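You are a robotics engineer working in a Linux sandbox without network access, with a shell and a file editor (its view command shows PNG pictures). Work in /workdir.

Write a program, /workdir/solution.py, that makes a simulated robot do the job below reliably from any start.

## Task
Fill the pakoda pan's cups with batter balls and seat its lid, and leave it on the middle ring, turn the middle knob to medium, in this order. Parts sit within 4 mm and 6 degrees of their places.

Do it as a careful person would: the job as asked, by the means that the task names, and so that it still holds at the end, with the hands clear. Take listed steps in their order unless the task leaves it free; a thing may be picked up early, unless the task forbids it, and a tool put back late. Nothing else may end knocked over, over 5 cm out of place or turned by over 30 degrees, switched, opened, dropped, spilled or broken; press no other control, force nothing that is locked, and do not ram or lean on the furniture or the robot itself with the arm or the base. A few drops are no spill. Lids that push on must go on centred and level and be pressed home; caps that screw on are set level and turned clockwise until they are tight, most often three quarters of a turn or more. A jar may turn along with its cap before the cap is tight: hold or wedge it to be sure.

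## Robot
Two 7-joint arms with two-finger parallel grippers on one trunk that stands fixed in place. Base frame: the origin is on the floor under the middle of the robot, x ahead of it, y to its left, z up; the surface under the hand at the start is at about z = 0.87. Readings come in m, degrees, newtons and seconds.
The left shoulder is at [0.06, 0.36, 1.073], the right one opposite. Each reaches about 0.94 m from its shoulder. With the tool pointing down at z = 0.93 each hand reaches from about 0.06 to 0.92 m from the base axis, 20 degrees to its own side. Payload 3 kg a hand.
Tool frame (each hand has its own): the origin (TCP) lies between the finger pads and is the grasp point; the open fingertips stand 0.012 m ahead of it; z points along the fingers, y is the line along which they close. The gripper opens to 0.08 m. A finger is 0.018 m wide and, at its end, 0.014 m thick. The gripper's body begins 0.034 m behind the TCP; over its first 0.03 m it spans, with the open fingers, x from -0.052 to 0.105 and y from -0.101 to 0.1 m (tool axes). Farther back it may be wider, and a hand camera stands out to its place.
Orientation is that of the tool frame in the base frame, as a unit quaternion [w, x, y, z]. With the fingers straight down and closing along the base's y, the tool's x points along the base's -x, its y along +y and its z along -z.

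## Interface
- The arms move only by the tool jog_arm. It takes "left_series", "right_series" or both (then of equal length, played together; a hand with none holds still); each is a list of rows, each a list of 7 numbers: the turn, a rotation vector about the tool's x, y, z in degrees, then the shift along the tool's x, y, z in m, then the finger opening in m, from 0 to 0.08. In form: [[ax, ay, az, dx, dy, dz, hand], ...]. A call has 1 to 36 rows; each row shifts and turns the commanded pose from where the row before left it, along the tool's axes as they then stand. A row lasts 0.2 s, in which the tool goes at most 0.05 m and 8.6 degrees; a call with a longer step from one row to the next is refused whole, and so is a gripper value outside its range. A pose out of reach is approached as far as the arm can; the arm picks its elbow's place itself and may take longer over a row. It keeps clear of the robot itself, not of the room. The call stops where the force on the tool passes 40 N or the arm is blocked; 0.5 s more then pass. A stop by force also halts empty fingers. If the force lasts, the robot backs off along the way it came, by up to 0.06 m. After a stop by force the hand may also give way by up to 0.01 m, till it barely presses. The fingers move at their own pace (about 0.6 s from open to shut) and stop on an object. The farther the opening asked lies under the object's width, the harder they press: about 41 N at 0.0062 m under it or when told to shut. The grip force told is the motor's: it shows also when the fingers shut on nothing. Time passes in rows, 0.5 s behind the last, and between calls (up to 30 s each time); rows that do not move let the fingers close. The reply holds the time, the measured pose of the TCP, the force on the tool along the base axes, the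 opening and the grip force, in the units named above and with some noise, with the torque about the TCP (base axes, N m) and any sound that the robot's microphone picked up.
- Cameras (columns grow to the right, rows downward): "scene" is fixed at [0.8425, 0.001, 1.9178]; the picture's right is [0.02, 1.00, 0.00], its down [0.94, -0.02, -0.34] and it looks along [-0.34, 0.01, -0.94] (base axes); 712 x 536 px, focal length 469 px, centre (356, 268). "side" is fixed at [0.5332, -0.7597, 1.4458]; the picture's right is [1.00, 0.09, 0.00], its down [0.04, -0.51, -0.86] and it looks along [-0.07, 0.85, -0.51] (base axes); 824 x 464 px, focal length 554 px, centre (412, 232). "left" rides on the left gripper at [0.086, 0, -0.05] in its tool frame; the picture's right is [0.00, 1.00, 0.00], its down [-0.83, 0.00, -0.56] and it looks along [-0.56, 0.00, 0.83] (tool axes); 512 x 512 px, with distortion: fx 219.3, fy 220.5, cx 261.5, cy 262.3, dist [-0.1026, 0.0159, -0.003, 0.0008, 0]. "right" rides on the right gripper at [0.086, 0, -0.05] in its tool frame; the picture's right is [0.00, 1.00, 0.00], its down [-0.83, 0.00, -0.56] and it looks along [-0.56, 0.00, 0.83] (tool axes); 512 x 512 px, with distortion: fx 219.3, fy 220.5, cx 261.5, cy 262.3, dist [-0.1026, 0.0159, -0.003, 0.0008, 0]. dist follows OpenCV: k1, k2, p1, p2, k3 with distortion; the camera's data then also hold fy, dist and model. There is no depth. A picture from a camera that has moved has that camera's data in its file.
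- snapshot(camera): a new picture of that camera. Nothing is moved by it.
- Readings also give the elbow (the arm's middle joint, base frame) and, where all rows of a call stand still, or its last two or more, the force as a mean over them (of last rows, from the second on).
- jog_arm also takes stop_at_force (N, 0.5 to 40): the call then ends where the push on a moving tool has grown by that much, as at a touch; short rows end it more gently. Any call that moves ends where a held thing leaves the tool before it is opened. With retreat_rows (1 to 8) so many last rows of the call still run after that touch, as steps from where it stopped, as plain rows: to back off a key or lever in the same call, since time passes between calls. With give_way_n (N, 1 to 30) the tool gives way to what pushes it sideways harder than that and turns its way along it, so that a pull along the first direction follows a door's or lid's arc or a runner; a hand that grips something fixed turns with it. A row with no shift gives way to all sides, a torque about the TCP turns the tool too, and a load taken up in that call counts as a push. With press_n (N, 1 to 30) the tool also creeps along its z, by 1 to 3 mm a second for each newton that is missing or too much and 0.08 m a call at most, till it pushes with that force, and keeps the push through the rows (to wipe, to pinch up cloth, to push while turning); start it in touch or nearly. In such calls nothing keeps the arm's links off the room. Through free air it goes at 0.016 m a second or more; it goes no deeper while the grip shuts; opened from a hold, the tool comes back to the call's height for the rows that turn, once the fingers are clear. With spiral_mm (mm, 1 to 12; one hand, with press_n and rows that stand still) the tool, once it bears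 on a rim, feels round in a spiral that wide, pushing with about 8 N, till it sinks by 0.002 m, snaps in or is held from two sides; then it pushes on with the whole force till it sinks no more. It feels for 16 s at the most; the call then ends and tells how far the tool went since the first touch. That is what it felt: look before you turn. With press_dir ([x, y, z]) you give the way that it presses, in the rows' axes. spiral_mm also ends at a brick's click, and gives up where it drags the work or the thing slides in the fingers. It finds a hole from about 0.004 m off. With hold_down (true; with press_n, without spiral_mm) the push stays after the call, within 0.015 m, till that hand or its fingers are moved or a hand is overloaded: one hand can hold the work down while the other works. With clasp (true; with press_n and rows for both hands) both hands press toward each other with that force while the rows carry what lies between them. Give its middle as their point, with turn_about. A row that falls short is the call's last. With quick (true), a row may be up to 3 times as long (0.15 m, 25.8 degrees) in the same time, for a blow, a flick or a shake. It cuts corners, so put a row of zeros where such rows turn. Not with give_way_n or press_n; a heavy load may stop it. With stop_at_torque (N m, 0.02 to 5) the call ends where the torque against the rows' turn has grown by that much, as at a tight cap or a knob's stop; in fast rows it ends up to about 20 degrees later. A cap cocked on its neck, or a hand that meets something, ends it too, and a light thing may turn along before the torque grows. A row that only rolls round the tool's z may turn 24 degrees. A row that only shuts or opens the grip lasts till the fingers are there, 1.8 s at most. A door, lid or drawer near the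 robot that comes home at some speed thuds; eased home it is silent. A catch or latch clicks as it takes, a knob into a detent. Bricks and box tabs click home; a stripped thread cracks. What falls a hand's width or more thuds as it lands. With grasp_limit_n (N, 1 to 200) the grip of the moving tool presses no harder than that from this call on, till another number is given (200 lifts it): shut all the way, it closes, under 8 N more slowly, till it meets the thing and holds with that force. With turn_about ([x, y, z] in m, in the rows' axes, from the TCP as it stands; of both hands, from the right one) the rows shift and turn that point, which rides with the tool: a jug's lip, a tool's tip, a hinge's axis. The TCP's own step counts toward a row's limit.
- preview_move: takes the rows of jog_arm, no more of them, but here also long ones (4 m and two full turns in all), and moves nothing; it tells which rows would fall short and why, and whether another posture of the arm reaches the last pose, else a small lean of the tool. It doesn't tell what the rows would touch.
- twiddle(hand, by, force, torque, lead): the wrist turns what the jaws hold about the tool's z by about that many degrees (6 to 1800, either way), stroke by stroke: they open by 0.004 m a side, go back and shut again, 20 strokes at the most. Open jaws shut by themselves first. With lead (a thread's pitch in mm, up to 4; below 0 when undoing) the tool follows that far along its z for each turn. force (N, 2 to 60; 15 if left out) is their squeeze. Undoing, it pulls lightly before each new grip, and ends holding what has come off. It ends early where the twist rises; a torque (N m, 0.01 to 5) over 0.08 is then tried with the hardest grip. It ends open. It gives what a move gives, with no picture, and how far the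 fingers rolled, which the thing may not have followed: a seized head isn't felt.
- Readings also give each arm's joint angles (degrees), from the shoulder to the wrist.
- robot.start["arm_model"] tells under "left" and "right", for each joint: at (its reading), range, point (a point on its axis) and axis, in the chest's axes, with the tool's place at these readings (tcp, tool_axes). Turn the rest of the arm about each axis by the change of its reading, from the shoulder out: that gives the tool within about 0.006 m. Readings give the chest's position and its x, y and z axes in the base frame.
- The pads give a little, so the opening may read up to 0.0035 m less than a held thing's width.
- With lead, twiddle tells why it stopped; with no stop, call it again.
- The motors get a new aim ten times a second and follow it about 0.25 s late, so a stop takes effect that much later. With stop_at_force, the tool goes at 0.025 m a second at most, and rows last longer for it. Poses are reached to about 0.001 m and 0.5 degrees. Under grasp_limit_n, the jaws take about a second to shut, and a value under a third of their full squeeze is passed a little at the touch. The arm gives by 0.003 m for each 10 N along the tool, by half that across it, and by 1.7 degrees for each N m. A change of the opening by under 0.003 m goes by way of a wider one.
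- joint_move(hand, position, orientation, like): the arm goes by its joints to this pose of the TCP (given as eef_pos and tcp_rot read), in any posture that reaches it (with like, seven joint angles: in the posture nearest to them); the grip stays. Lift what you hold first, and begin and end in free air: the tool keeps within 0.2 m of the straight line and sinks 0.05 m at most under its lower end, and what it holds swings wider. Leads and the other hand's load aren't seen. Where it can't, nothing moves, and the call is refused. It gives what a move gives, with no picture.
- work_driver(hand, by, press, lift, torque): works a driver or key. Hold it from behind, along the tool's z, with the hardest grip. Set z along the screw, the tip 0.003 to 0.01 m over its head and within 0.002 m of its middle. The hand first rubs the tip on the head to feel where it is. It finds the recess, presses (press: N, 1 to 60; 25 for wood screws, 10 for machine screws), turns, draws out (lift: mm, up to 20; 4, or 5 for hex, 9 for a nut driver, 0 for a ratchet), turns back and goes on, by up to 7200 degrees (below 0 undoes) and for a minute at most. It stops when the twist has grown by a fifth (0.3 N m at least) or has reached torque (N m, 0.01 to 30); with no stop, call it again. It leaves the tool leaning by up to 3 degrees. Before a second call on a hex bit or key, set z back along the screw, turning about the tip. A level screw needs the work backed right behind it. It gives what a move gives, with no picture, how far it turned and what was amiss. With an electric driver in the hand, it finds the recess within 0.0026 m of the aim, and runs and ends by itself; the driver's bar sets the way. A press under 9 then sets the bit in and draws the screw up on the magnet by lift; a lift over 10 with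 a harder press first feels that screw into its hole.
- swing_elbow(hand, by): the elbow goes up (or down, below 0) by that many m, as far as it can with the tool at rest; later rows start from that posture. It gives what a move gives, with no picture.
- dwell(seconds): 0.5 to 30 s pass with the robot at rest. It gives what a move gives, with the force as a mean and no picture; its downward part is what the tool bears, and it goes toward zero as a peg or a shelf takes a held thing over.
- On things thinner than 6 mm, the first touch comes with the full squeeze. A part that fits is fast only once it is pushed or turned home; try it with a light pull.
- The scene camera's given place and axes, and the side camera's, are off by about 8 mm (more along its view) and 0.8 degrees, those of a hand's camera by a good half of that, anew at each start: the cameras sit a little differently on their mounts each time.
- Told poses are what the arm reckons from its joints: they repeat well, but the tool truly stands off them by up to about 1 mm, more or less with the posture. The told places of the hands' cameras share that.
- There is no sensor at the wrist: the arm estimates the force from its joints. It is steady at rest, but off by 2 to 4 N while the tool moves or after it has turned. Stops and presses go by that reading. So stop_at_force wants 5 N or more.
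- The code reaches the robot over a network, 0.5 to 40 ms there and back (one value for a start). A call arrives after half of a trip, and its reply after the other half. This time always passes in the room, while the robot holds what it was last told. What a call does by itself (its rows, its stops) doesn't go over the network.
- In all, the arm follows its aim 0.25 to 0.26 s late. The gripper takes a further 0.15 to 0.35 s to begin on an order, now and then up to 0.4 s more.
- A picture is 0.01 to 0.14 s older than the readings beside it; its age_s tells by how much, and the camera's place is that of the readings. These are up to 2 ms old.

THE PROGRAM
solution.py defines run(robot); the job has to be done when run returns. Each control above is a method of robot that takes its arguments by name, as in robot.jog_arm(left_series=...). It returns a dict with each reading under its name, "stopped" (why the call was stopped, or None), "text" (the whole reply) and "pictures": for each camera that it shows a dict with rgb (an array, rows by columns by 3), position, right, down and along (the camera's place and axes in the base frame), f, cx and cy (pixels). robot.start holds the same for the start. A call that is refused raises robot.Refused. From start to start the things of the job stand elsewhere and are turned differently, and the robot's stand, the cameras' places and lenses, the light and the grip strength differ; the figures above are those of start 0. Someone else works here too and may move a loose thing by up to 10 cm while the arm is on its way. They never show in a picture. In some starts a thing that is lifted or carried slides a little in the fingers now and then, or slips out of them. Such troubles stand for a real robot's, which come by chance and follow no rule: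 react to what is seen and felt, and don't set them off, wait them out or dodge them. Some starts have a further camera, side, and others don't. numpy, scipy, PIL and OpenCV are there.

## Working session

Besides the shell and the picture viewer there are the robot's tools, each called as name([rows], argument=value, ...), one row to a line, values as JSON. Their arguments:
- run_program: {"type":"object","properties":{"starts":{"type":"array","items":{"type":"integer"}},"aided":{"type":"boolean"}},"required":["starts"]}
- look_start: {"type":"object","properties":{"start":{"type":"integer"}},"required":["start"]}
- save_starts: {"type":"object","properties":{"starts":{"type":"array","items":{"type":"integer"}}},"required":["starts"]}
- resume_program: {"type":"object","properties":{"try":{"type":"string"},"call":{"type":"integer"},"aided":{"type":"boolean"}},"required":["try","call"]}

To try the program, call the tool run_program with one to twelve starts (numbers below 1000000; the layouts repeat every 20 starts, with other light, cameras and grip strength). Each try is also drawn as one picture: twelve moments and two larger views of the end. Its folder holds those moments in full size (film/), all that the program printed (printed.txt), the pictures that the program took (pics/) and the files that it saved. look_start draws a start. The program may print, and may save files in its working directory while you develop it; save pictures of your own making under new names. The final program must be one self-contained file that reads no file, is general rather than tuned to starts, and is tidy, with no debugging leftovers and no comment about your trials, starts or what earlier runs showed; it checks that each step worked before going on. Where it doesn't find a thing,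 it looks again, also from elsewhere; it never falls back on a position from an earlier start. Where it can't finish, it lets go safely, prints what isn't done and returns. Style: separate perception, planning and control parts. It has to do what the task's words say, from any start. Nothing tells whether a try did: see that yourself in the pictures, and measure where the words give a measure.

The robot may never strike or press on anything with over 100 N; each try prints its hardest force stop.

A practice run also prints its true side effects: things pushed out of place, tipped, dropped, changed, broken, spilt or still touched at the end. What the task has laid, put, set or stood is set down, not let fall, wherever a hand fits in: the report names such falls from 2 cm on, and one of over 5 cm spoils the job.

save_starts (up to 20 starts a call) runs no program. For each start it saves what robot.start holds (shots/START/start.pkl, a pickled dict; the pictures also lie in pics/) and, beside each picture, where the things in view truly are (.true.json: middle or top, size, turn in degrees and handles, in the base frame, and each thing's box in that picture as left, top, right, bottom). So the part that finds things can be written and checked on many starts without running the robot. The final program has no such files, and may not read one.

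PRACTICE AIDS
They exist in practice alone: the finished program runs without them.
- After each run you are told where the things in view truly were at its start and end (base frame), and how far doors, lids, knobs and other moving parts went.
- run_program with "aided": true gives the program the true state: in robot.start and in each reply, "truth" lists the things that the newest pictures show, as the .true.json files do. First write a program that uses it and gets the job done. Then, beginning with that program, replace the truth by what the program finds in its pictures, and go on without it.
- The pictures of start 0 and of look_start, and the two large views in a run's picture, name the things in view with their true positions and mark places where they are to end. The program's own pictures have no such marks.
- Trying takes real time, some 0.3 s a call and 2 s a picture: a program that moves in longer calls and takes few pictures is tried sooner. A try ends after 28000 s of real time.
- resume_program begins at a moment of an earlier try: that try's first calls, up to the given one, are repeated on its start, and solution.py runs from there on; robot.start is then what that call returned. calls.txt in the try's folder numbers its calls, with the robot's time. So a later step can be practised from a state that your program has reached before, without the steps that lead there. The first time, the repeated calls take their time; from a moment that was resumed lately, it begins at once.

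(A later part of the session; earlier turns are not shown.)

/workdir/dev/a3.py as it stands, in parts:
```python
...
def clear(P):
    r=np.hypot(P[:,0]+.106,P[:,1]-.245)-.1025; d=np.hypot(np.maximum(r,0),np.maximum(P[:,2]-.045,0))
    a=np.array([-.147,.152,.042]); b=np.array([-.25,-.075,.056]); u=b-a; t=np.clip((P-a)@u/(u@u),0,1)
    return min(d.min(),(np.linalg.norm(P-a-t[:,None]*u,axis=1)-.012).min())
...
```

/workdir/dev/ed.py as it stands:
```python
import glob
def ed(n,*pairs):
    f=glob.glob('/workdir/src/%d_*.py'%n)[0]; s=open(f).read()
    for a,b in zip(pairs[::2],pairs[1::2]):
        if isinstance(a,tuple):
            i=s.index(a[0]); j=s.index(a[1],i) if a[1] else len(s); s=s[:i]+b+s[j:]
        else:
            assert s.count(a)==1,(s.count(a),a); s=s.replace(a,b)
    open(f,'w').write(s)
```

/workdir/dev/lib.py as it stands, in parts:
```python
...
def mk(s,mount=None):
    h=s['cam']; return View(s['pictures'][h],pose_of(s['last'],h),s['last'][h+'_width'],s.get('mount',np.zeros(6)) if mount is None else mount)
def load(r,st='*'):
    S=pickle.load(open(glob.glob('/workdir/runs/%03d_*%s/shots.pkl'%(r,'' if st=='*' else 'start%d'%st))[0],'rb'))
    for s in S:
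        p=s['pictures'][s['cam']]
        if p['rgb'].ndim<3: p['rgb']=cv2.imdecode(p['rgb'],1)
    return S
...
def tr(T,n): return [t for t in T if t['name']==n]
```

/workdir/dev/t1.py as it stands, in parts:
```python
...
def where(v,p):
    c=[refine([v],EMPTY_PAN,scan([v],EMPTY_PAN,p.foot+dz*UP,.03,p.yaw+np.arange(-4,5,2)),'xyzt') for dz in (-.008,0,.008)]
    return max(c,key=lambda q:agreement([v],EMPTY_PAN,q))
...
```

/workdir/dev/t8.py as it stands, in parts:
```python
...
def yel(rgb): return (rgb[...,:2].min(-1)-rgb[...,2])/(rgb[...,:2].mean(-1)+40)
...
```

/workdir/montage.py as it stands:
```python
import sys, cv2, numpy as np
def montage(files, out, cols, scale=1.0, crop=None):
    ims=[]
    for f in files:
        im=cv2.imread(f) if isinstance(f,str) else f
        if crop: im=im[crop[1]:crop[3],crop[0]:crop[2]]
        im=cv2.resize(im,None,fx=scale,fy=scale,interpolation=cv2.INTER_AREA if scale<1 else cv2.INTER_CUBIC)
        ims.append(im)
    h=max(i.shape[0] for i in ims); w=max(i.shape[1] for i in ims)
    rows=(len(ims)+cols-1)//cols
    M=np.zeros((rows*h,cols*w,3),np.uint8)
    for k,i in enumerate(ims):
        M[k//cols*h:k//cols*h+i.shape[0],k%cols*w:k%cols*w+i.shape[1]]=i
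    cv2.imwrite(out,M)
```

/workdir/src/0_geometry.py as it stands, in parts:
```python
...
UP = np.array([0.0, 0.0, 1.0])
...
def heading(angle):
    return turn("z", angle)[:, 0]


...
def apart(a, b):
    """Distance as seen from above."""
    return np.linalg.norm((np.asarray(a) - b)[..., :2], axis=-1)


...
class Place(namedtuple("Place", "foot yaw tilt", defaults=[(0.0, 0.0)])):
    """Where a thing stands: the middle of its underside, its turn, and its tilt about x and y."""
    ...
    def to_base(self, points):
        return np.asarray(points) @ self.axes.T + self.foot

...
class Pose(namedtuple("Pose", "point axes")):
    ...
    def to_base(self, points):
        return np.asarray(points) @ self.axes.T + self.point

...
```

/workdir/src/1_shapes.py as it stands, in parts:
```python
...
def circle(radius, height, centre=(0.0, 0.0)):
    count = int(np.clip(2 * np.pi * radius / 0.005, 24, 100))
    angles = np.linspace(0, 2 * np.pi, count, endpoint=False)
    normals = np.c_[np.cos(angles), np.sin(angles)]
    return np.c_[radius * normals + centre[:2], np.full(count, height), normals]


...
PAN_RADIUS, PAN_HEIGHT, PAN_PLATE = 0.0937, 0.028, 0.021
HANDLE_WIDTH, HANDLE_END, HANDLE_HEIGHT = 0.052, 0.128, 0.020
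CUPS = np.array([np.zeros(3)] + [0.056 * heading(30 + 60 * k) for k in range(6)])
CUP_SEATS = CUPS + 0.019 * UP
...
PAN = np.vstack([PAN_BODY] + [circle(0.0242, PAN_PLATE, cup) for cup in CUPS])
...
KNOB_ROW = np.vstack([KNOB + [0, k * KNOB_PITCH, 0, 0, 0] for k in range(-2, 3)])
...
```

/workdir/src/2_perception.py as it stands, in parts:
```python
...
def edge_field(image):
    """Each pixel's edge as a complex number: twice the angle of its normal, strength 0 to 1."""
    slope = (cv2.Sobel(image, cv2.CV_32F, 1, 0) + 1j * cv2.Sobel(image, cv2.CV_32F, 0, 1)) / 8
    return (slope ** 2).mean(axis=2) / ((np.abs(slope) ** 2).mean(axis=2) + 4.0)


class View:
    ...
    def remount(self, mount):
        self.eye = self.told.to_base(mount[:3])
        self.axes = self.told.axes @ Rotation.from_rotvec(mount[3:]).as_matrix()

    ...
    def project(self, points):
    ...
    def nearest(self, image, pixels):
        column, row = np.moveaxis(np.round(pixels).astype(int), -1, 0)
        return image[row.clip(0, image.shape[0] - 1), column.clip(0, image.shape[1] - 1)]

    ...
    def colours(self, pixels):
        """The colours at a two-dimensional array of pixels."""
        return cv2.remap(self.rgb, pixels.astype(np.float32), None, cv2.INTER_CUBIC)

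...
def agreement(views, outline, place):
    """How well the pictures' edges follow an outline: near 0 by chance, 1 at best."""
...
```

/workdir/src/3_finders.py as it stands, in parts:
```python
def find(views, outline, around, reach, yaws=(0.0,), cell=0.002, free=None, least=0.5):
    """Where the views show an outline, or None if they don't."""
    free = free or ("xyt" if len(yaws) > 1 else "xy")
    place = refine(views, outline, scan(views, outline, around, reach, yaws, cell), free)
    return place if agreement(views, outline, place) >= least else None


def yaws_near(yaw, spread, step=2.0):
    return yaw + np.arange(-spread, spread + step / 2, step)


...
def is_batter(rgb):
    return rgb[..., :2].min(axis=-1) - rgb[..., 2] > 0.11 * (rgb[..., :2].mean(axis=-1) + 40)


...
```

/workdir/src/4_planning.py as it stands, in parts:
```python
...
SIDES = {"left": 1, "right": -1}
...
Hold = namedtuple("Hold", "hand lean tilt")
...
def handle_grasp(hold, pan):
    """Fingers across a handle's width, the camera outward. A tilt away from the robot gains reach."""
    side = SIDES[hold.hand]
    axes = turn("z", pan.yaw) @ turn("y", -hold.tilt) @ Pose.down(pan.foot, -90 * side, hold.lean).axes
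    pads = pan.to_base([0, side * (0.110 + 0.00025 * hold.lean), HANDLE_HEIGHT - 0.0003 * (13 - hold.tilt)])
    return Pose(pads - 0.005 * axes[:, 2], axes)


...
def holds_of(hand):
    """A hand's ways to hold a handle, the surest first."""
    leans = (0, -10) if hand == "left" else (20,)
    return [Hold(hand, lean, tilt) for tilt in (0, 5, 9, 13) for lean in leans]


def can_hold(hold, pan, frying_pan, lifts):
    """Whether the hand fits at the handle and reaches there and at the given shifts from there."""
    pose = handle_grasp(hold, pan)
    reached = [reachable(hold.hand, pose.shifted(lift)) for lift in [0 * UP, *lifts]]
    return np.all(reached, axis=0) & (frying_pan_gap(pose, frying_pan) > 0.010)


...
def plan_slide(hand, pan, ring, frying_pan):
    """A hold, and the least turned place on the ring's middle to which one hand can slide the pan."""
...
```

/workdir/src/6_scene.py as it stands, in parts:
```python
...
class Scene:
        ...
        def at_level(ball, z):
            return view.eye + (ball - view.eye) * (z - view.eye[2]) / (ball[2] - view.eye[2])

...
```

View /workdir/v/a.png

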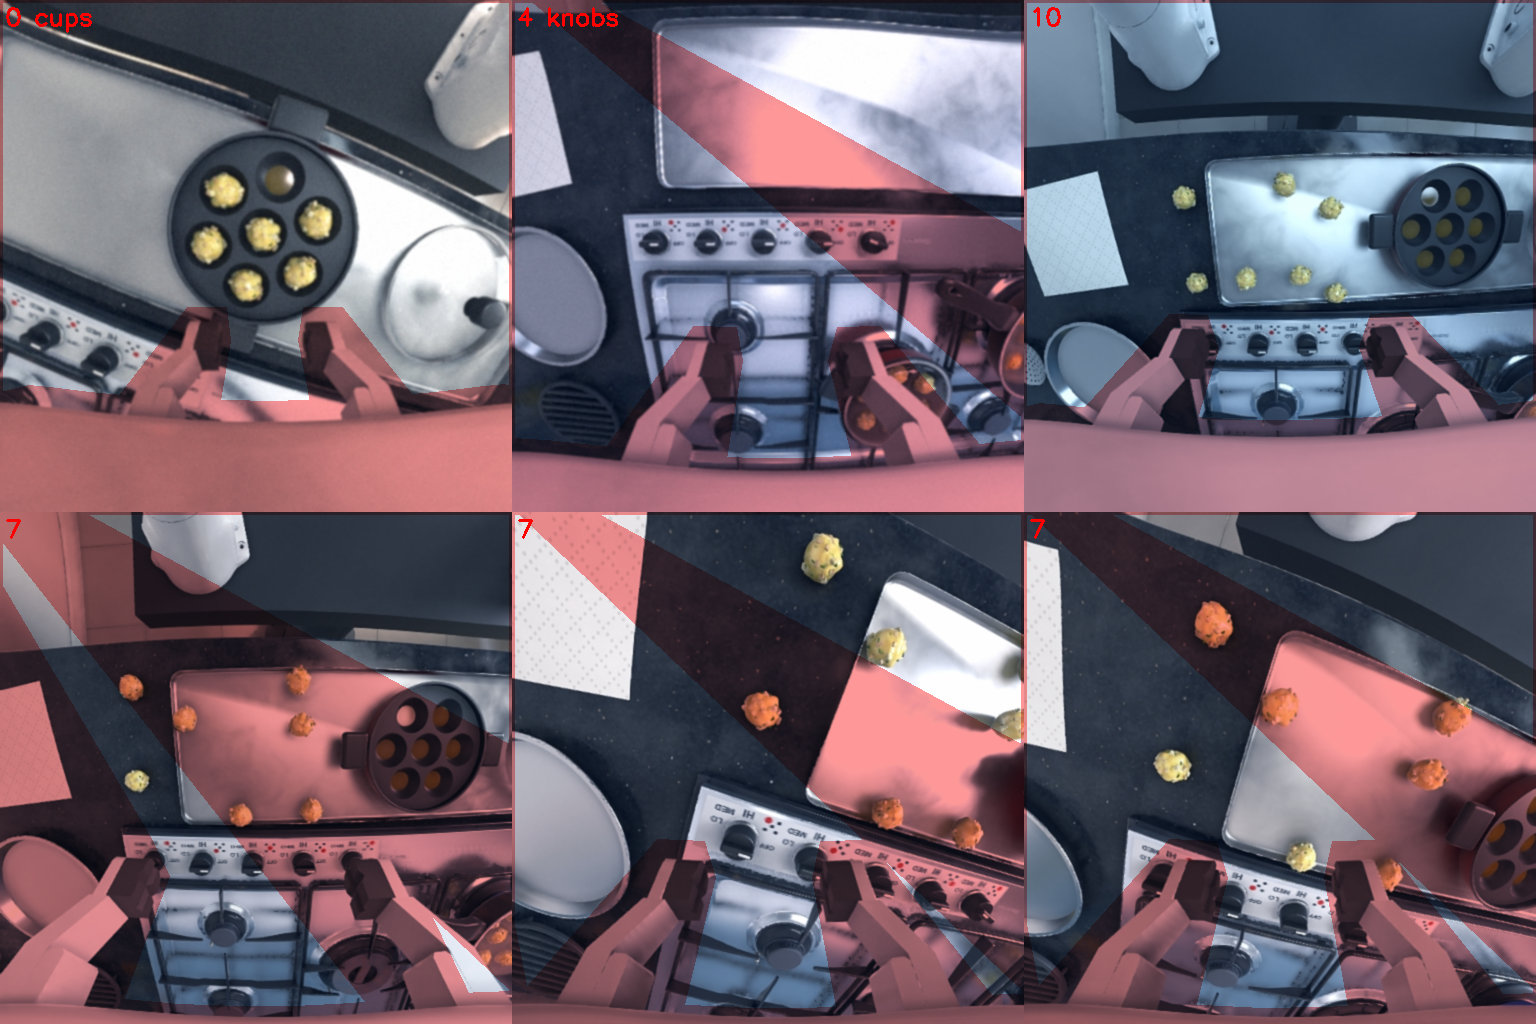

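```bash
cd /workdir/dev && python3 - <<'E'
from ed import ed
ed(2,"        return np.where((r2 < 4.0)[..., None], bent * self.focal + self.centre, -100.0)","        return (bent * self.focal + self.centre).clip(-1e4, 1e4)")
E
cat > t14.py <<'E'
from lib import *
from t8 import yel
RUNS=[(8,1),(13,0),(13,3),(13,4),(13,6),(13,7),(13,10),(13,15),(13,17)]
for r,st in RUNS:
    B=[];G=[];N=[];P=[]
    for i,s in enumerate(load(r,st)[:52]):
        if s['cam']!='right': continue
        v=mk(s); y=yel(v.rgb); yy,xx=np.mgrid[:512,:512]
        if 'calibrate' in s['tag']:
            t=tr(s['truth'],'pakoda pan')[0]; pan=Place(np.array(t['centre'])-0.014*UP,t['yaw']+90)
            P.append(np.median(v.colours(v.project(pan.to_base(circle(0.078, PAN_PLATE)[None, :, :3])))[0],axis=0))
        if not('pick_ball' in s['tag'] or 'loose' in s['tag']): continue
        N.append(np.percentile(y[v.clear],(50,75,90)))
        for t in tr(s['truth'],'batter ball'):
            c=np.array(t['centre'])
            if c[2]>0.891: continue
            u=v.project(c); rad=219*0.016/np.linalg.norm(c-v.eye)
            d=np.hypot(xx-u[0],yy-u[1])
            if not v.clear[d<2*rad].all() or (d<rad).sum()<20 or np.hypot(*(u-256))>130: continue
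            B.append(np.percentile(y[d<0.85*rad],(25,50,90))); G.append(np.percentile(y[(d>1.35*rad)&(d<1.8*rad)],(50,90)))
    B=np.array(B);G=np.array(G); P=np.median(P,0)
    print(st,'ball',np.median(B,0).round(2),'min',B.min(0).round(2),'gnd',np.median(G,0).round(2),'max',G.max(0).round(2),'pic',np.min(N,0).round(2),np.max(N,0).round(2),'pan',P.round(0),(P/P[1]).round(2))
E
python3 t14.py
for s in 0 3 4 6 15; do echo == $s; grep "plan_carry\|COVERED_PAN\|support_shift\|plan_slide\|BURNER" ../runs/013_start$s/log.txt | sed 's/Hold(hand=//g; s/Place(foot=array//; s/, tilt=(0.0, 0.0)//; s/np.float64//' | cut -c1-150; done
```

```text
1 ball [0.2  0.25 0.29] min [0.18 0.22 0.27] gnd [-0.11 -0.07] max [-0.01  0.03] pic [-0.25 -0.16 -0.02] [-0.06 -0.02  0.05] pan [54. 65. 80.] [0.82 1.   1.22]
0 ball [0.25 0.28 0.31] min [0.21 0.24 0.29] gnd [-0.03  0.  ] max [0.01 0.12] pic [-0.22 -0.08 -0.01] [-0.    0.02  0.09] pan [51. 59. 69.] [0.86 1.   1.16]
3 ball [0.18 0.22 0.28] min [0.06 0.11 0.23] gnd [-0.1  -0.03] max [-0.  0.] pic [-0.29 -0.16 -0.09] [-0.12 -0.07  0.12] pan [53. 64. 81.] [0.82 1.   1.27]
4 ball [0.17 0.2  0.25] min [0.15 0.18 0.22] gnd [-0.13 -0.05] max [-0.    0.02] pic [-0.32 -0.26 -0.1 ] [-0.14 -0.08 -0.  ] pan [51. 60. 80.] [0.84 1.   1.33]
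6 ball [0.22 0.25 0.29] min [0.2  0.23 0.27] gnd [-0.09 -0.04] max [-0.    0.05] pic [-0.23 -0.1  -0.04] [-0.09 -0.03  0.03] pan [47. 57. 69.] [0.84 1.   1.22]
7 ball [0.22 0.25 0.3 ] min [0.13 0.2  0.28] gnd [-0.09 -0.02] max [-0.    0.03] pic [-0.24 -0.07 -0.02] [-0.13 -0.03 -0.  ] pan [57. 66. 82.] [0.87 1.   1.24]
10 ball [0.1  0.15 0.21] min [0.06 0.1  0.17] gnd [-0.29 -0.21] max [-0.01 -0.  ] pic [-0.44 -0.39 -0.26] [-0.32 -0.14 -0.  ] pan [43. 60. 80.] [0.72 1.   1.33]
15 ball [0.21 0.24 0.29] min [0.17 0.21 0.26] gnd [-0.07 -0.02] max [-0.    0.02] pic [-0.26 -0.14 -0.07] [-0.09 -0.03  0.02] pan [60. 70. 86.] [0.87 1.   1.24]
17 ball [0.2  0.24 0.28] min [0.14 0.19 0.25] gnd [-0.08 -0.03] max [0.01 0.04] pic [-0.25 -0.16 -0.04] [-0.08 -0.03  0.01] pan [43. 51. 65.] [0.84 1.   1.28]
== 0
    refine BURNER [0.8436 0.1018 0.9163] 0.0 [0.81] err [-0.4 -2.2  0.3] yaw -90.0 tilt None
    plan_carry Carry(holds=('left', lean=-10, tilt=5), 'right', lean=20, tilt=5)), landing=([0.8386, 0.0968, 0.9163]), yaw=-5))
    refine COVERED_PAN [0.3903 0.095  0.8743] -87.2 [0.85] err [ 1.3 -1.   0.3] yaw -177.0 tilt 0
    refine COVERED_PAN [0.3893 0.0947 0.8743] 0.1 [0.93] err [ 1.3 -0.3  0.3] yaw -90.0 tilt 0
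    refine COVERED_PAN [0.8402 0.096  0.9163] -5.5 [0.75] err [ 1.2 -1.   0.3] yaw -95.0 tilt 0
    support_shift [0. 0. 0.]
    plan_slide ('right', lean=20, tilt=5), ([0.8436, 0.1018, 0.9163]), yaw=(-10.493324967202884)))
    refine COVERED_PAN [0.8434 0.1011 0.9163] -8.3 [0.8] err [ 1.4 -1.9  0.3] yaw -100.0 tilt 0
    support_shift [0. 0. 0.]
== 3
    refine BURNER [0.8937 0.0539 0.9152] 0.0 [0.86] err [-0.3 -0.1 -0.8] yaw -90.0 tilt None
    plan_carry Carry(holds=('left', lean=-10, tilt=13), 'right', lean=20, tilt=0)), landing=([0.8487, 0.0439, 0.9152]), yaw=-10))
    refine COVERED_PAN [0.4579 0.1152 0.8732] 0.5 [0.9] err [ 0.9  0.2 -0.8] yaw -90.0 tilt 0
    refine COVERED_PAN [0.8491 0.0437 0.9152] -9.5 [0.78] err [ 0.1 -0.3 -0.8] yaw -100.0 tilt 0
    support_shift [0. 0. 0.]
    plan_slide ('right', lean=20, tilt=5), ([0.8937, 0.0539, 0.9152]), yaw=(-19.509372477911565)))
    refine COVERED_PAN [0.892  0.0543 0.9152] -18.3 [0.75] err [ 0.  -0.7 -0.8] yaw -109.0 tilt 0
    support_shift [0.    0.001 0.   ]
== 4
    refine BURNER [0.8929 0.0527 0.916 ] 0.0 [0.85] err [-1.1 -1.3 -0. ] yaw -90.0 tilt None
    plan_carry Carry(holds=('left', lean=-10, tilt=13), 'right', lean=20, tilt=0)), landing=([0.8479, 0.0427, 0.916 ]), yaw=-10))
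    refine COVERED_PAN [0.4501 0.0552 0.874 ] -0.1 [0.91] err [-0.9 -0.8 -0. ] yaw -90.0 tilt 0
    refine COVERED_PAN [0.8468 0.0419 0.916 ] -9.8 [0.76] err [-1.2 -0.1 -0. ] yaw -100.0 tilt 0
    support_shift [0. 0. 0.]
    plan_slide ('right', lean=20, tilt=5), ([0.8929, 0.0527, 0.916 ]), yaw=(-19.832033240378202)))
    refine COVERED_PAN [0.8894 0.0532 0.916 ] -18.4 [0.81] err [-1.6  0.2 -0. ] yaw -109.0 tilt 0
    support_shift [0. 0. 0.]
    plan_slide ('right', lean=20, tilt=5), ([0.8929, 0.0527, 0.916 ]), yaw=(-23.44400471935121)))
    refine COVERED_PAN [0.8902 0.0528 0.916 ] -22.4 [0.75] err [-1.8 -0.2 -0. ] yaw -114.0 tilt 0
    support_shift [0. 0. 0.]
    plan_slide ('right', lean=20, tilt=5), ([0.8929, 0.0527, 0.916 ]), yaw=(-22.371837400407106)))
    refine COVERED_PAN [0.8912 0.0532 0.916 ] -21.8 [0.73] err [-1.8 -0.8 -0. ] yaw -113.0 tilt 0
    support_shift [0. 0. 0.]
== 6
    refine BURNER [ 0.8428 -0.0455  0.9163] 0.0 [0.89] err [-1.2  0.5  0.3] yaw -90.0 tilt None
    plan_carry Carry(holds=('left', lean=-10, tilt=13), 'right', lean=20, tilt=0)), landing=([ 0.8278, -0.0505,  0.9163]), yaw=5))
    refine COVERED_PAN [ 0.4075 -0.0389  0.8743] -0.5 [0.93] err [-0.5  0.1  0.3] yaw -91.0 tilt 0
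    refine COVERED_PAN [ 0.8278 -0.0492  0.9163] 5.4 [0.75] err [-0.2  0.8  0.3] yaw -85.0 tilt 0
    support_shift [0.001 0.    0.   ]
    plan_slide ('right', lean=20, tilt=5), ([ 0.8438, -0.0455,  0.9163]), yaw=(5.389332223636139)))
    refine COVERED_PAN [ 0.8403 -0.0463  0.9163] 6.1 [0.8] err [-0.7 -0.3  0.3] yaw -84.0 tilt 0
    support_shift [0. 0. 0.]
    plan_slide ('right', lean=20, tilt=5), ([ 0.8428, -0.0455,  0.9163]), yaw=(1.1117298890218645)))
    refine COVERED_PAN [ 0.8404 -0.0462  0.9163] 1.4 [0.78] err [-0.6 -0.2  0.3] yaw -89.0 tilt 0
    support_shift [0. 0. 0.]
    plan_slide ('right', lean=20, tilt=5), ([ 0.8428, -0.0455,  0.9163]), yaw=(1.4112396079394147)))
    refine COVERED_PAN [ 0.8408 -0.0464  0.9163] 1.4 [0.77] err [-1.2 -0.4  0.3] yaw -89.0 tilt 0
    support_shift [0. 0. 0.]
== 15
    refine BURNER [0.7933 0.1032 0.9153] 0.0 [0.91] err [-0.7 -0.8 -0.7] yaw -90.0 tilt None
    plan_carry Carry(holds=('left', lean=0, tilt=0), 'right', lean=20, tilt=0)), landing=([0.7933, 0.1032, 0.9153]), yaw=0))
    refine COVERED_PAN [0.3625 0.1438 0.8733] -0.8 [0.93] err [-0.5 -1.2 -0.7] yaw -91.0 tilt 0
    refine COVERED_PAN [0.7939 0.1047 0.9153] -0.3 [0.77] err [-0.1 -0.3 -0.7] yaw -90.0 tilt 0
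    support_shift [0. 0. 0.]
    plan_slide ('right', lean=20, tilt=0), ([0.7933, 0.1032, 0.9153]), yaw=(-0.26755329897743774)))
    refine COVERED_PAN [0.7935 0.1034 0.9153] -0.7 [0.77] err [-0.5 -0.6 -0.7] yaw -91.0 tilt 0
    support_shift [0. 0. 0.]
```

```bash
cd /workdir && awk '/centre_pan/{f=1} /set_knob/{f=0} f' runs/013_start6/log.txt | sed "s/move_pan.centre_pan.//; s/('ring', [^)]*), //; s/, (' lid.*//" | cut -c1-130 | sed -n 1,42p; cd dev; python3 - <<'E'
from lib import *
h=Hold('right',20,5)
for p in [Place(np.array([0.8278,-0.0492,0.9163]),5.4),Place(np.array([0.8438,-0.0455,0.9163]),5.4),Place(np.array([0.8404,-0.0462,0.9163]),1.4),Place(np.array([0.8428,-0.0455,0.9163]),1.4)]: print(handle_grasp(h,p).point)
E
```

```text
183 333.4 find_pan_on_hob/travel right 15 [0.7446, -0.0728, 1.1531] F [-1.3, -0.8, 0.2] w 0.064 0.0
184 PIC 56 find_pan_on_hob
    refine COVERED_PAN [ 0.8278 -0.0492  0.9163] 5.4 [0.75] err [-0.2  0.8  0.3] yaw -85.0 tilt 0
    support_shift [0.001 0.    0.   ]
    plan_slide (Hold(hand='right', lean=20, tilt=5), Place(foot=array([ 0.8438, -0.0455,  0.9163]), yaw=np.float64(5.3893322236361
185 337.4 take_handles/travel right 15 [0.8354, -0.166, 0.9734] F [-0.3, 2.7, 2.4] w 0.064 0.2
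186 339.7 take_handles/feel right 9 [0.8389, -0.1653, 0.9387] F [-0.6, -2.6, -1.7] w 0.064 0.0
       [(' pan', [0.828, -0.05, 0.93], -85.0, 0)
187 341.3 take_handles/grip right 1 [0.8387, -0.1654, 0.9387] F [-0.2, -1.8, -1.1] w 0.0528 24.3
       [(' pan', [0.828, -0.05, 0.93], -85.0, 0)
188 344.0 right 11 [0.8534, -0.1622, 0.9387] F [-2.1, -3.5, -2.7] w 0.0528 24.3
       [(' pan', [0.841, -0.046, 0.93], -84.0, 0)
189 345.4 leave_handles/grip right 1 [0.8545, -0.162, 0.9385] F [0.5, -1.5, -3.4] w 0.0637 0.1
       [(' pan', [0.841, -0.046, 0.93], -84.0, 0)
190 347.1 leave_handles right 6 [0.8511, -0.1618, 0.9735] F [2.0, -1.2, -2.2] w 0.0637 0.1
       [(' pan', [0.841, -0.046, 0.93], -84.0, 0)
191 350.7 find_pan_on_hob/travel right 15 [0.7453, -0.0732, 1.153] F [2.0, -1.2, -1.1] w 0.0637 0.0
192 PIC 57 find_pan_on_hob
    refine COVERED_PAN [ 0.8403 -0.0463  0.9163] 6.1 [0.8] err [-0.7 -0.3  0.3] yaw -84.0 tilt 0
    support_shift [0. 0. 0.]
    plan_slide (Hold(hand='right', lean=20, tilt=5), Place(foot=array([ 0.8428, -0.0455,  0.9163]), yaw=np.float64(1.1117298890218
193 355.3 take_handles/travel right 16 [0.8485, -0.1627, 0.9725] F [1.1, 0.2, -3.1] w 0.0637 0.0
194 357.6 take_handles/feel right 9 [0.8523, -0.1622, 0.938] F [0.1, 0.1, 1.5] w 0.0637 0.0
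       [(' pan', [0.841, -0.046, 0.93], -84.0, 0)
195 359.2 take_handles/grip right 1 [0.8522, -0.1622, 0.9383] F [-0.7, 0.0, 1.8] w 0.0528 25.1
       [(' pan', [0.841, -0.046, 0.93], -84.0, 0)
196 360.9 right 6 [0.8445, -0.1621, 0.9382] F [0.0, -1.6, 0.8] w 0.0528 24.9
       [(' pan', [0.841, -0.046, 0.93], -89.0, 0)
197 362.6 leave_handles/grip right 1 [0.845, -0.1621, 0.9388] F [-0.4, -1.5, 0.6] w 0.0637 0.0
       [(' pan', [0.841, -0.046, 0.93], -89.0, 0)
198 364.3 leave_handles right 6 [0.8416, -0.162, 0.9737] F [-1.0, 0.8, 1.6] w 0.0637 0.0
       [(' pan', [0.841, -0.046, 0.93], -89.0, 0)
199 367.8 find_pan_on_hob/travel right 15 [0.7457, -0.0719, 1.1528] F [0.5, -1.7, 1.1] w 0.0637 0.1
200 PIC 58 find_pan_on_hob
    refine COVERED_PAN [ 0.8404 -0.0462  0.9163] 1.4 [0.78] err [-0.6 -0.2  0.3] yaw -89.0 tilt 0
    support_shift [0. 0. 0.]
    plan_slide (Hold(hand='right', lean=20, tilt=5), Place(foot=array([ 0.8428, -0.0455,  0.9163]), yaw=np.float64(1.4112396079394
201 372.1 take_handles/travel right 15 [0.8395, -0.1634, 0.973] F [0.2, -1.5, 1.2] w 0.0637 0.1
202 374.4 take_handles/feel right 9 [0.8427, -0.1624, 0.9384] F [0.2, -0.5, -0.9] w 0.0637 0.0
       [(' pan', [0.841, -0.046, 0.93], -89.0, 0)
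203 376.0 take_handles/grip right 1 [0.8426, -0.1627, 0.9387] F [-1.0, -0.4, 0.6] w 0.0528 24.7
       [(' pan', [0.841, -0.046, 0.93], -89.0, 0)
[ 0.8384 -0.1654  0.9386]
[ 0.8544 -0.1617  0.9386]
[ 0.8428 -0.1629  0.9386]
[ 0.8452 -0.1622  0.9386]
```

```bash
cd /workdir/dev && cat > t15.py <<'E'
from lib import *
from t8 import yel
RUNS=[(8,1),(13,0),(13,3),(13,4),(13,6),(13,7),(13,10),(13,15),(13,17),(11,3)]
F=[];ims=[]
for r,st in RUNS:
    n=0
    for i,s in enumerate(load(r,st)[:60]):
        if not (s['tag']=='fill_cups/find_pan' or 'calibrate' in s['tag']): continue
        v=mk(s,load(r,st)[15]['mount']) if False else mk(s)
        t=tr(s['truth'],'pakoda pan')
        if not t: continue
        t=t[0]; pan=find([v],PAN,np.array(t['centre'])-0.014*UP,0.02,yaws_near(t['yaw']+90,2),free='xyzt')
        if pan is None: continue
        balls=np.array([b['centre'] for b in tr(s['truth'],'batter ball')]).reshape(-1,3)
        disc=np.vstack([circle(radius,0.006)[:,:3] for radius in (0.004,0.008,0.011,0.014)])
        col=v.colours(v.project(pan.to_base(CUP_SEATS[:,None]+disc)))
        plate=np.median(v.colours(v.project(pan.to_base(circle(0.083,PAN_PLATE)[None,:,:3])))[0],axis=0)
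        g=np.array([.85,1,1.22])/(plate/plate[1]); col=np.minimum(col*g,255*g.min()); 
        for c in range(7):
            full=len(balls) and apart(balls,pan.to_base(CUPS[c])).min()<0.012
            ch=col[c,:,:2].min(-1)-col[c,:,2]
            F.append([full,st,i,s['tag']=='fill_cups/find_pan',np.median(ch),np.median(ch)/plate[1],np.percentile(col[c,:,1],25)/plate[1],(is_batter(col[c])&(col[c,:,1]>2*plate[1])).mean(),agreement([v],circle(0.0145,0.0067,CUPS[c]),pan)])
            if s['tag']=='fill_cups/find_pan' and not full and F[-1][7]>0.05:
                u=v.project(pan.to_base(CUP_SEATS[c])).astype(int); ims.append(v.rgb[u[1]-30:u[1]+30,u[0]-30:u[0]+30,::-1].astype(np.uint8))
F=np.array(F,float)
for name,m in (('full',F[:,0]==1),('empty top',(F[:,0]==0)&(F[:,3]==1)),('empty any',F[:,0]==0)):
    print(name,m.sum()); print(np.percentile(F[m,4:],(0,2,50,98,100),axis=0).round(2))
E
python3 t15.py
```

```text
full 108
[[50.5   0.82  2.24  0.82  0.13]
 [52.22  0.83  2.32  0.83  0.18]
 [61.3   0.99  2.58  0.9   0.42]
 [72.33  1.14  2.89  0.97  0.63]
 [73.36  1.16  2.95  0.98  0.71]]
empty top 144
[[-19.06  -0.35   0.58   0.     0.82]
 [-10.41  -0.16   0.59   0.     0.84]
 [ 21.88   0.35   1.16   0.     0.94]
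 [ 33.07   0.52   1.47   0.     0.96]
 [ 35.08   0.56   1.53   0.     0.97]]
empty any 697
[[-26.2   -0.42   0.48   0.     0.25]
 [-23.41  -0.39   0.54   0.     0.54]
 [ 10.91   0.18   1.     0.     0.92]
 [ 31.99   0.51   1.36   0.     0.97]
 [ 35.08   0.56   1.53   0.1    0.98]]
```

```bash
cd /workdir && grep "triang\|pick_ball/grip\|!!\|place_ball right [0-9][0-9]" runs/013_start6/log.txt | cut -c1-110 | sed 's/fill_cups.//'; cd dev; python3 - <<'E'
from lib import *
S=load(13,6); prev=None
for s in S:
    if s['tag']=='fill_cups/find_pan': print(s['n'],[(t['centre'][:2],t['yaw']) for t in tr(s['truth'],'batter ball') if t['centre'][2]<0.891])
E
```

```text
    triangulate_ball [ 0.3702 -0.223   0.8877] err [ 0.2  0.  -0.3] yaw -91.0 tilt 0
36 71.6 pick_ball/grip right 1 [0.3696, -0.2226, 0.8967] F [1.1, -1.0, 2.1] w 0.0323 8.4
    triangulate_ball [ 0.4791 -0.2334  0.8859] err [-0.9  0.6 -2.1] yaw 29.0 tilt 0
48 90.3 pick_ball/grip right 1 [0.4792, -0.2326, 0.8968] F [2.4, 0.7, -1.6] w 0.0314 9.0
49 92.2 place_ball right 11 [0.4624, -0.1072, 0.9413] F [0.3, 0.8, -1.0] w 0.0063 0.1
  !! 49 place_ball {'stopped': 'stopped in row 7 (right hand): the held thing left the tool; the com
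    triangulate_ball [ 0.4726 -0.2323  0.8871] err [-1.4  0.7 -0.9] yaw 20.0 tilt 0
59 108.4 pick_ball/grip right 1 [0.4731, -0.2328, 0.897] F [-0.2, 0.5, -0.9] w 0.0304 9.7
60 111.1 place_ball right 11 [0.4505, -0.014, 0.9411] F [-1.7, -0.9, -2.4] w 0.0304 9.4
    triangulate_ball [ 0.3498 -0.2815  0.8877] err [-1.2  0.5 -0.3] yaw -30.0 tilt 0
71 126.9 pick_ball/grip right 1 [0.3501, -0.2811, 0.8967] F [-1.8, 0.9, 0.5] w 0.0304 9.1
72 130.0 place_ball right 13 [0.408, 0.0113, 0.9407] F [-3.0, 0.3, -0.1] w 0.0304 9.2
    triangulate_ball [ 0.4983 -0.2911  0.8876] err [ 0.3  0.9 -0.4] yaw -97.0 tilt 0
83 147.4 pick_ball/grip right 1 [0.4986, -0.2905, 0.8975] F [0.0, -1.0, 0.2] w 0.0323 9.0
    triangulate_ball [ 0.4053 -0.3495  0.8862] err [ 1.3 -0.5 -1.8] yaw -133.0 tilt 0
95 166.2 pick_ball/grip right 1 [0.406, -0.3498, 0.8969] F [-0.8, -1.6, 0.9] w 0.0317 9.5
96 168.9 place_ball right 11 [0.4508, -0.0146, 0.9415] F [-1.5, -1.1, 0.7] w 0.0317 9.1
    triangulate_ball [ 0.4972 -0.3596  0.8869] err [-0.8 -0.6 -1.1] yaw 94.0 tilt 0
107 185.7 pick_ball/grip right 1 [0.4977, -0.3589, 0.8965] F [-0.3, -0.1, 1.3] w 0.033 8.7
108 187.9 place_ball right 16 [0.4515, -0.1713, 0.9399] F [-0.4, -0.9, -1.0] w 0.0109 0.1
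  !! 108 place_ball {'stopped': 'stopped in row 9 (right hand): the held thing left the tool; the co
    triangulate_ball [ 0.478  -0.2822  0.8867] err [-1.  -0.2 -1.3] yaw 111.0 tilt 0
118 204.1 pick_ball/grip right 1 [0.4782, -0.2825, 0.8967] F [-1.3, 0.6, 2.1] w 0.0333 8.8
119 205.9 place_ball right 14 [0.4503, -0.1671, 0.9412] F [0.1, 0.7, -0.3] w 0.0135 0.0
  !! 119 place_ball {'stopped': 'stopped in row 7 (right hand): the held thing left the tool; the co
    triangulate_ball [ 0.4724 -0.262   0.8861] err [-0.6 -0.  -1.9] yaw 114.0 tilt 0
129 221.7 pick_ball/grip right 1 [0.4728, -0.2617, 0.8965] F [-1.4, 0.9, 1.0] w 0.0333 9.2
130 224.8 place_ball right 13 [0.4074, 0.01, 0.9421] F [-1.3, -1.3, -1.4] w 0.0333 8.8
    triangulate_ball [ 0.3111 -0.3684  0.8864] err [ 0.1 -1.4 -1.6] yaw -168.0 tilt 0
141 242.6 pick_ball/grip right 1 [0.3106, -0.3682, 0.8974] F [1.2, 1.6, 0.9] w 0.03 8.4
142 245.3 place_ball right 11 [0.4509, -0.0646, 0.9423] F [0.4, 1.4, 0.2] w 0.03 9.0
28 [([0.37, -0.223], -91.0), ([0.48, -0.234], 29.0), ([0.351, -0.282], -30.0), ([0.311, -0.367], -168.0), ([0.498, -0.359], 94.0), ([0.498, -0.292], -97.0), ([0.404, -0.349], -133.0)]
51 [([0.474, -0.233], 20.0), ([0.351, -0.282], -30.0), ([0.311, -0.367], -168.0), ([0.498, -0.359], 94.0), ([0.498, -0.292], -97.0), ([0.404, -0.349], -133.0)]
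110 [([0.311, -0.367], -168.0), ([0.479, -0.282], 111.0)]
121 [([0.311, -0.367], -168.0), ([0.473, -0.262], 114.0)]
149 []
```

```bash
cd /workdir/dev && python3 - <<'E'
from ed import ed
ed(1,"HANDLE_WIDTH, HANDLE_END","PAN_COLOUR = np.array([0.85, 1.0, 1.22])\nHANDLE_WIDTH, HANDLE_END")
ed(2,("class View:","        self.focal"),'''Camera = namedtuple("Camera", "mount gains", defaults=[np.zeros(6), np.ones(3)])
Camera.__doc__ = "A hand camera's error on its mount (a shift and a turn) and the gains that undo its colour cast."


class View:
    """A hand camera's picture, and where it was taken from."""

    def __init__(self, picture, hand_pose, opening, camera):
        self.rgb = cv2.GaussianBlur(np.asarray(picture["rgb"], np.float32), (0, 0), 0.7)
        self.balanced = np.minimum(self.rgb * camera.gains, 255 * camera.gains.min())
        self.edges = edge_field(self.rgb)
''',"        self.remount(mount)\n        self.clear","        self.remount(camera.mount)\n        self.clear")
ed(3,"def is_batter(",'''def plate_colour(view, pan):
    """The colour of the pan's plate between the cups."""
    spots = [radius * heading(angle) + PAN_PLATE * UP
             for angle in range(0, 360, 60) for radius in np.linspace(0.066, 0.080, 8)]
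    return np.median(view.nearest(view.rgb, view.project(pan.to_base(spots))), axis=0)


def colour_gains(views, pan):
    plate = np.median([plate_colour(view, pan) for view in views], axis=0)
    return PAN_COLOUR * plate[1] / plate


def is_batter(''',"is_batter(view.rgb) & view.clear","is_batter(view.balanced) & view.clear",
("def empty_cups","def support_shift"),'''def empty_cups(view, pan):
    """The cups without batter in their middle. Their oil is yellow too, but dark, and its glints are white."""
    disc = np.vstack([circle(radius, 0.006)[:, :3] for radius in (0.004, 0.008, 0.011, 0.014)])
    colours = view.nearest(view.balanced, view.project(pan.to_base(CUP_SEATS[:, None] + disc)))
    batter = is_batter(colours) & (colours[..., 1] > 1.8 * plate_colour(view, pan)[1])
    return [cup for cup, share in enumerate(batter.mean(axis=1)) if share < 0.55]


''',
"def read_pointer(",'''def find_middle_knob(view, around, reach):
    """The middle of the row of knobs, if each of the five is plainly there."""
    row = find([view], KNOB_ROW, around, reach, yaws_near(0, 10, 1))
    return row if row and all(agreement([view], knob, row) > 0.45 for knob in np.split(KNOB_ROW, 5)) else None


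def read_pointer(''')
ed(4,("def plan_slide",None),'''def plan_slide(hand, pan, ring, frying_pan):
    """A hold, and the least turned place on the ring's middle to which one hand can slide the pan.

    The place lies a little past the middle, as the pan lags behind a hand that pushes it crosswise.
    """
    crosswise = heading(pan.yaw)
    aim = ring + SLIDE_LAG * crosswise * (crosswise @ (ring - pan.foot)) / apart(ring, pan.foot)
    options = sorted(product(holds_of(hand), range(0, 61, 5)), key=lambda option: (max(option[0].tilt, 5), option[1]))
    for hold, change in options:
        goal = Place(aim, pan.yaw + change * SIDES[hand])
        if can_hold(hold, pan, frying_pan, [0.025 * UP]) and can_hold(hold, goal, frying_pan, [0.035 * UP]):
            return hold, goal
    return None


''',"LID_GRIP = ","SLIDE_LAG = 0.0022\nLID_GRIP = ")
ed(6,"self.mounts = dict.fromkeys(SIDES, np.zeros(6))","self.cameras = dict.fromkeys(SIDES, Camera())",
"self.mounts[hand])","self.cameras[hand])",
"self.mounts[hand], self.pan = mount, pan","self.cameras[hand], self.pan = Camera(mount, colour_gains(views, pan)), pan",
"        self.bare_hob = None\n","        self.bare_hob = None\n        self.empty_cups = []\n",
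'''            seats = self.pan.to_base(CUP_SEATS)
            if apart(seats, at_level(ball, seats[0, 2])).min() < 0.018:
''','''            filled = self.pan.to_base(np.delete(CUP_SEATS, self.empty_cups, axis=0))
            if any(apart(seat, at_level(ball, seat[2])) < 0.018 for seat in filled):
''',
"lambda view: find([view], KNOB_ROW, panel, (0.12, 0.25), yaws_near(0, 10, 1)))","lambda view: find_middle_knob(view, panel, (0.12, 0.25)))")
E
grep -n "oil" ../src/*.py
```

```text
../src/3_finders.py:99:    """The cups without batter in their middle. Their oil is yellow too, but dark, and its glints are white."""
```

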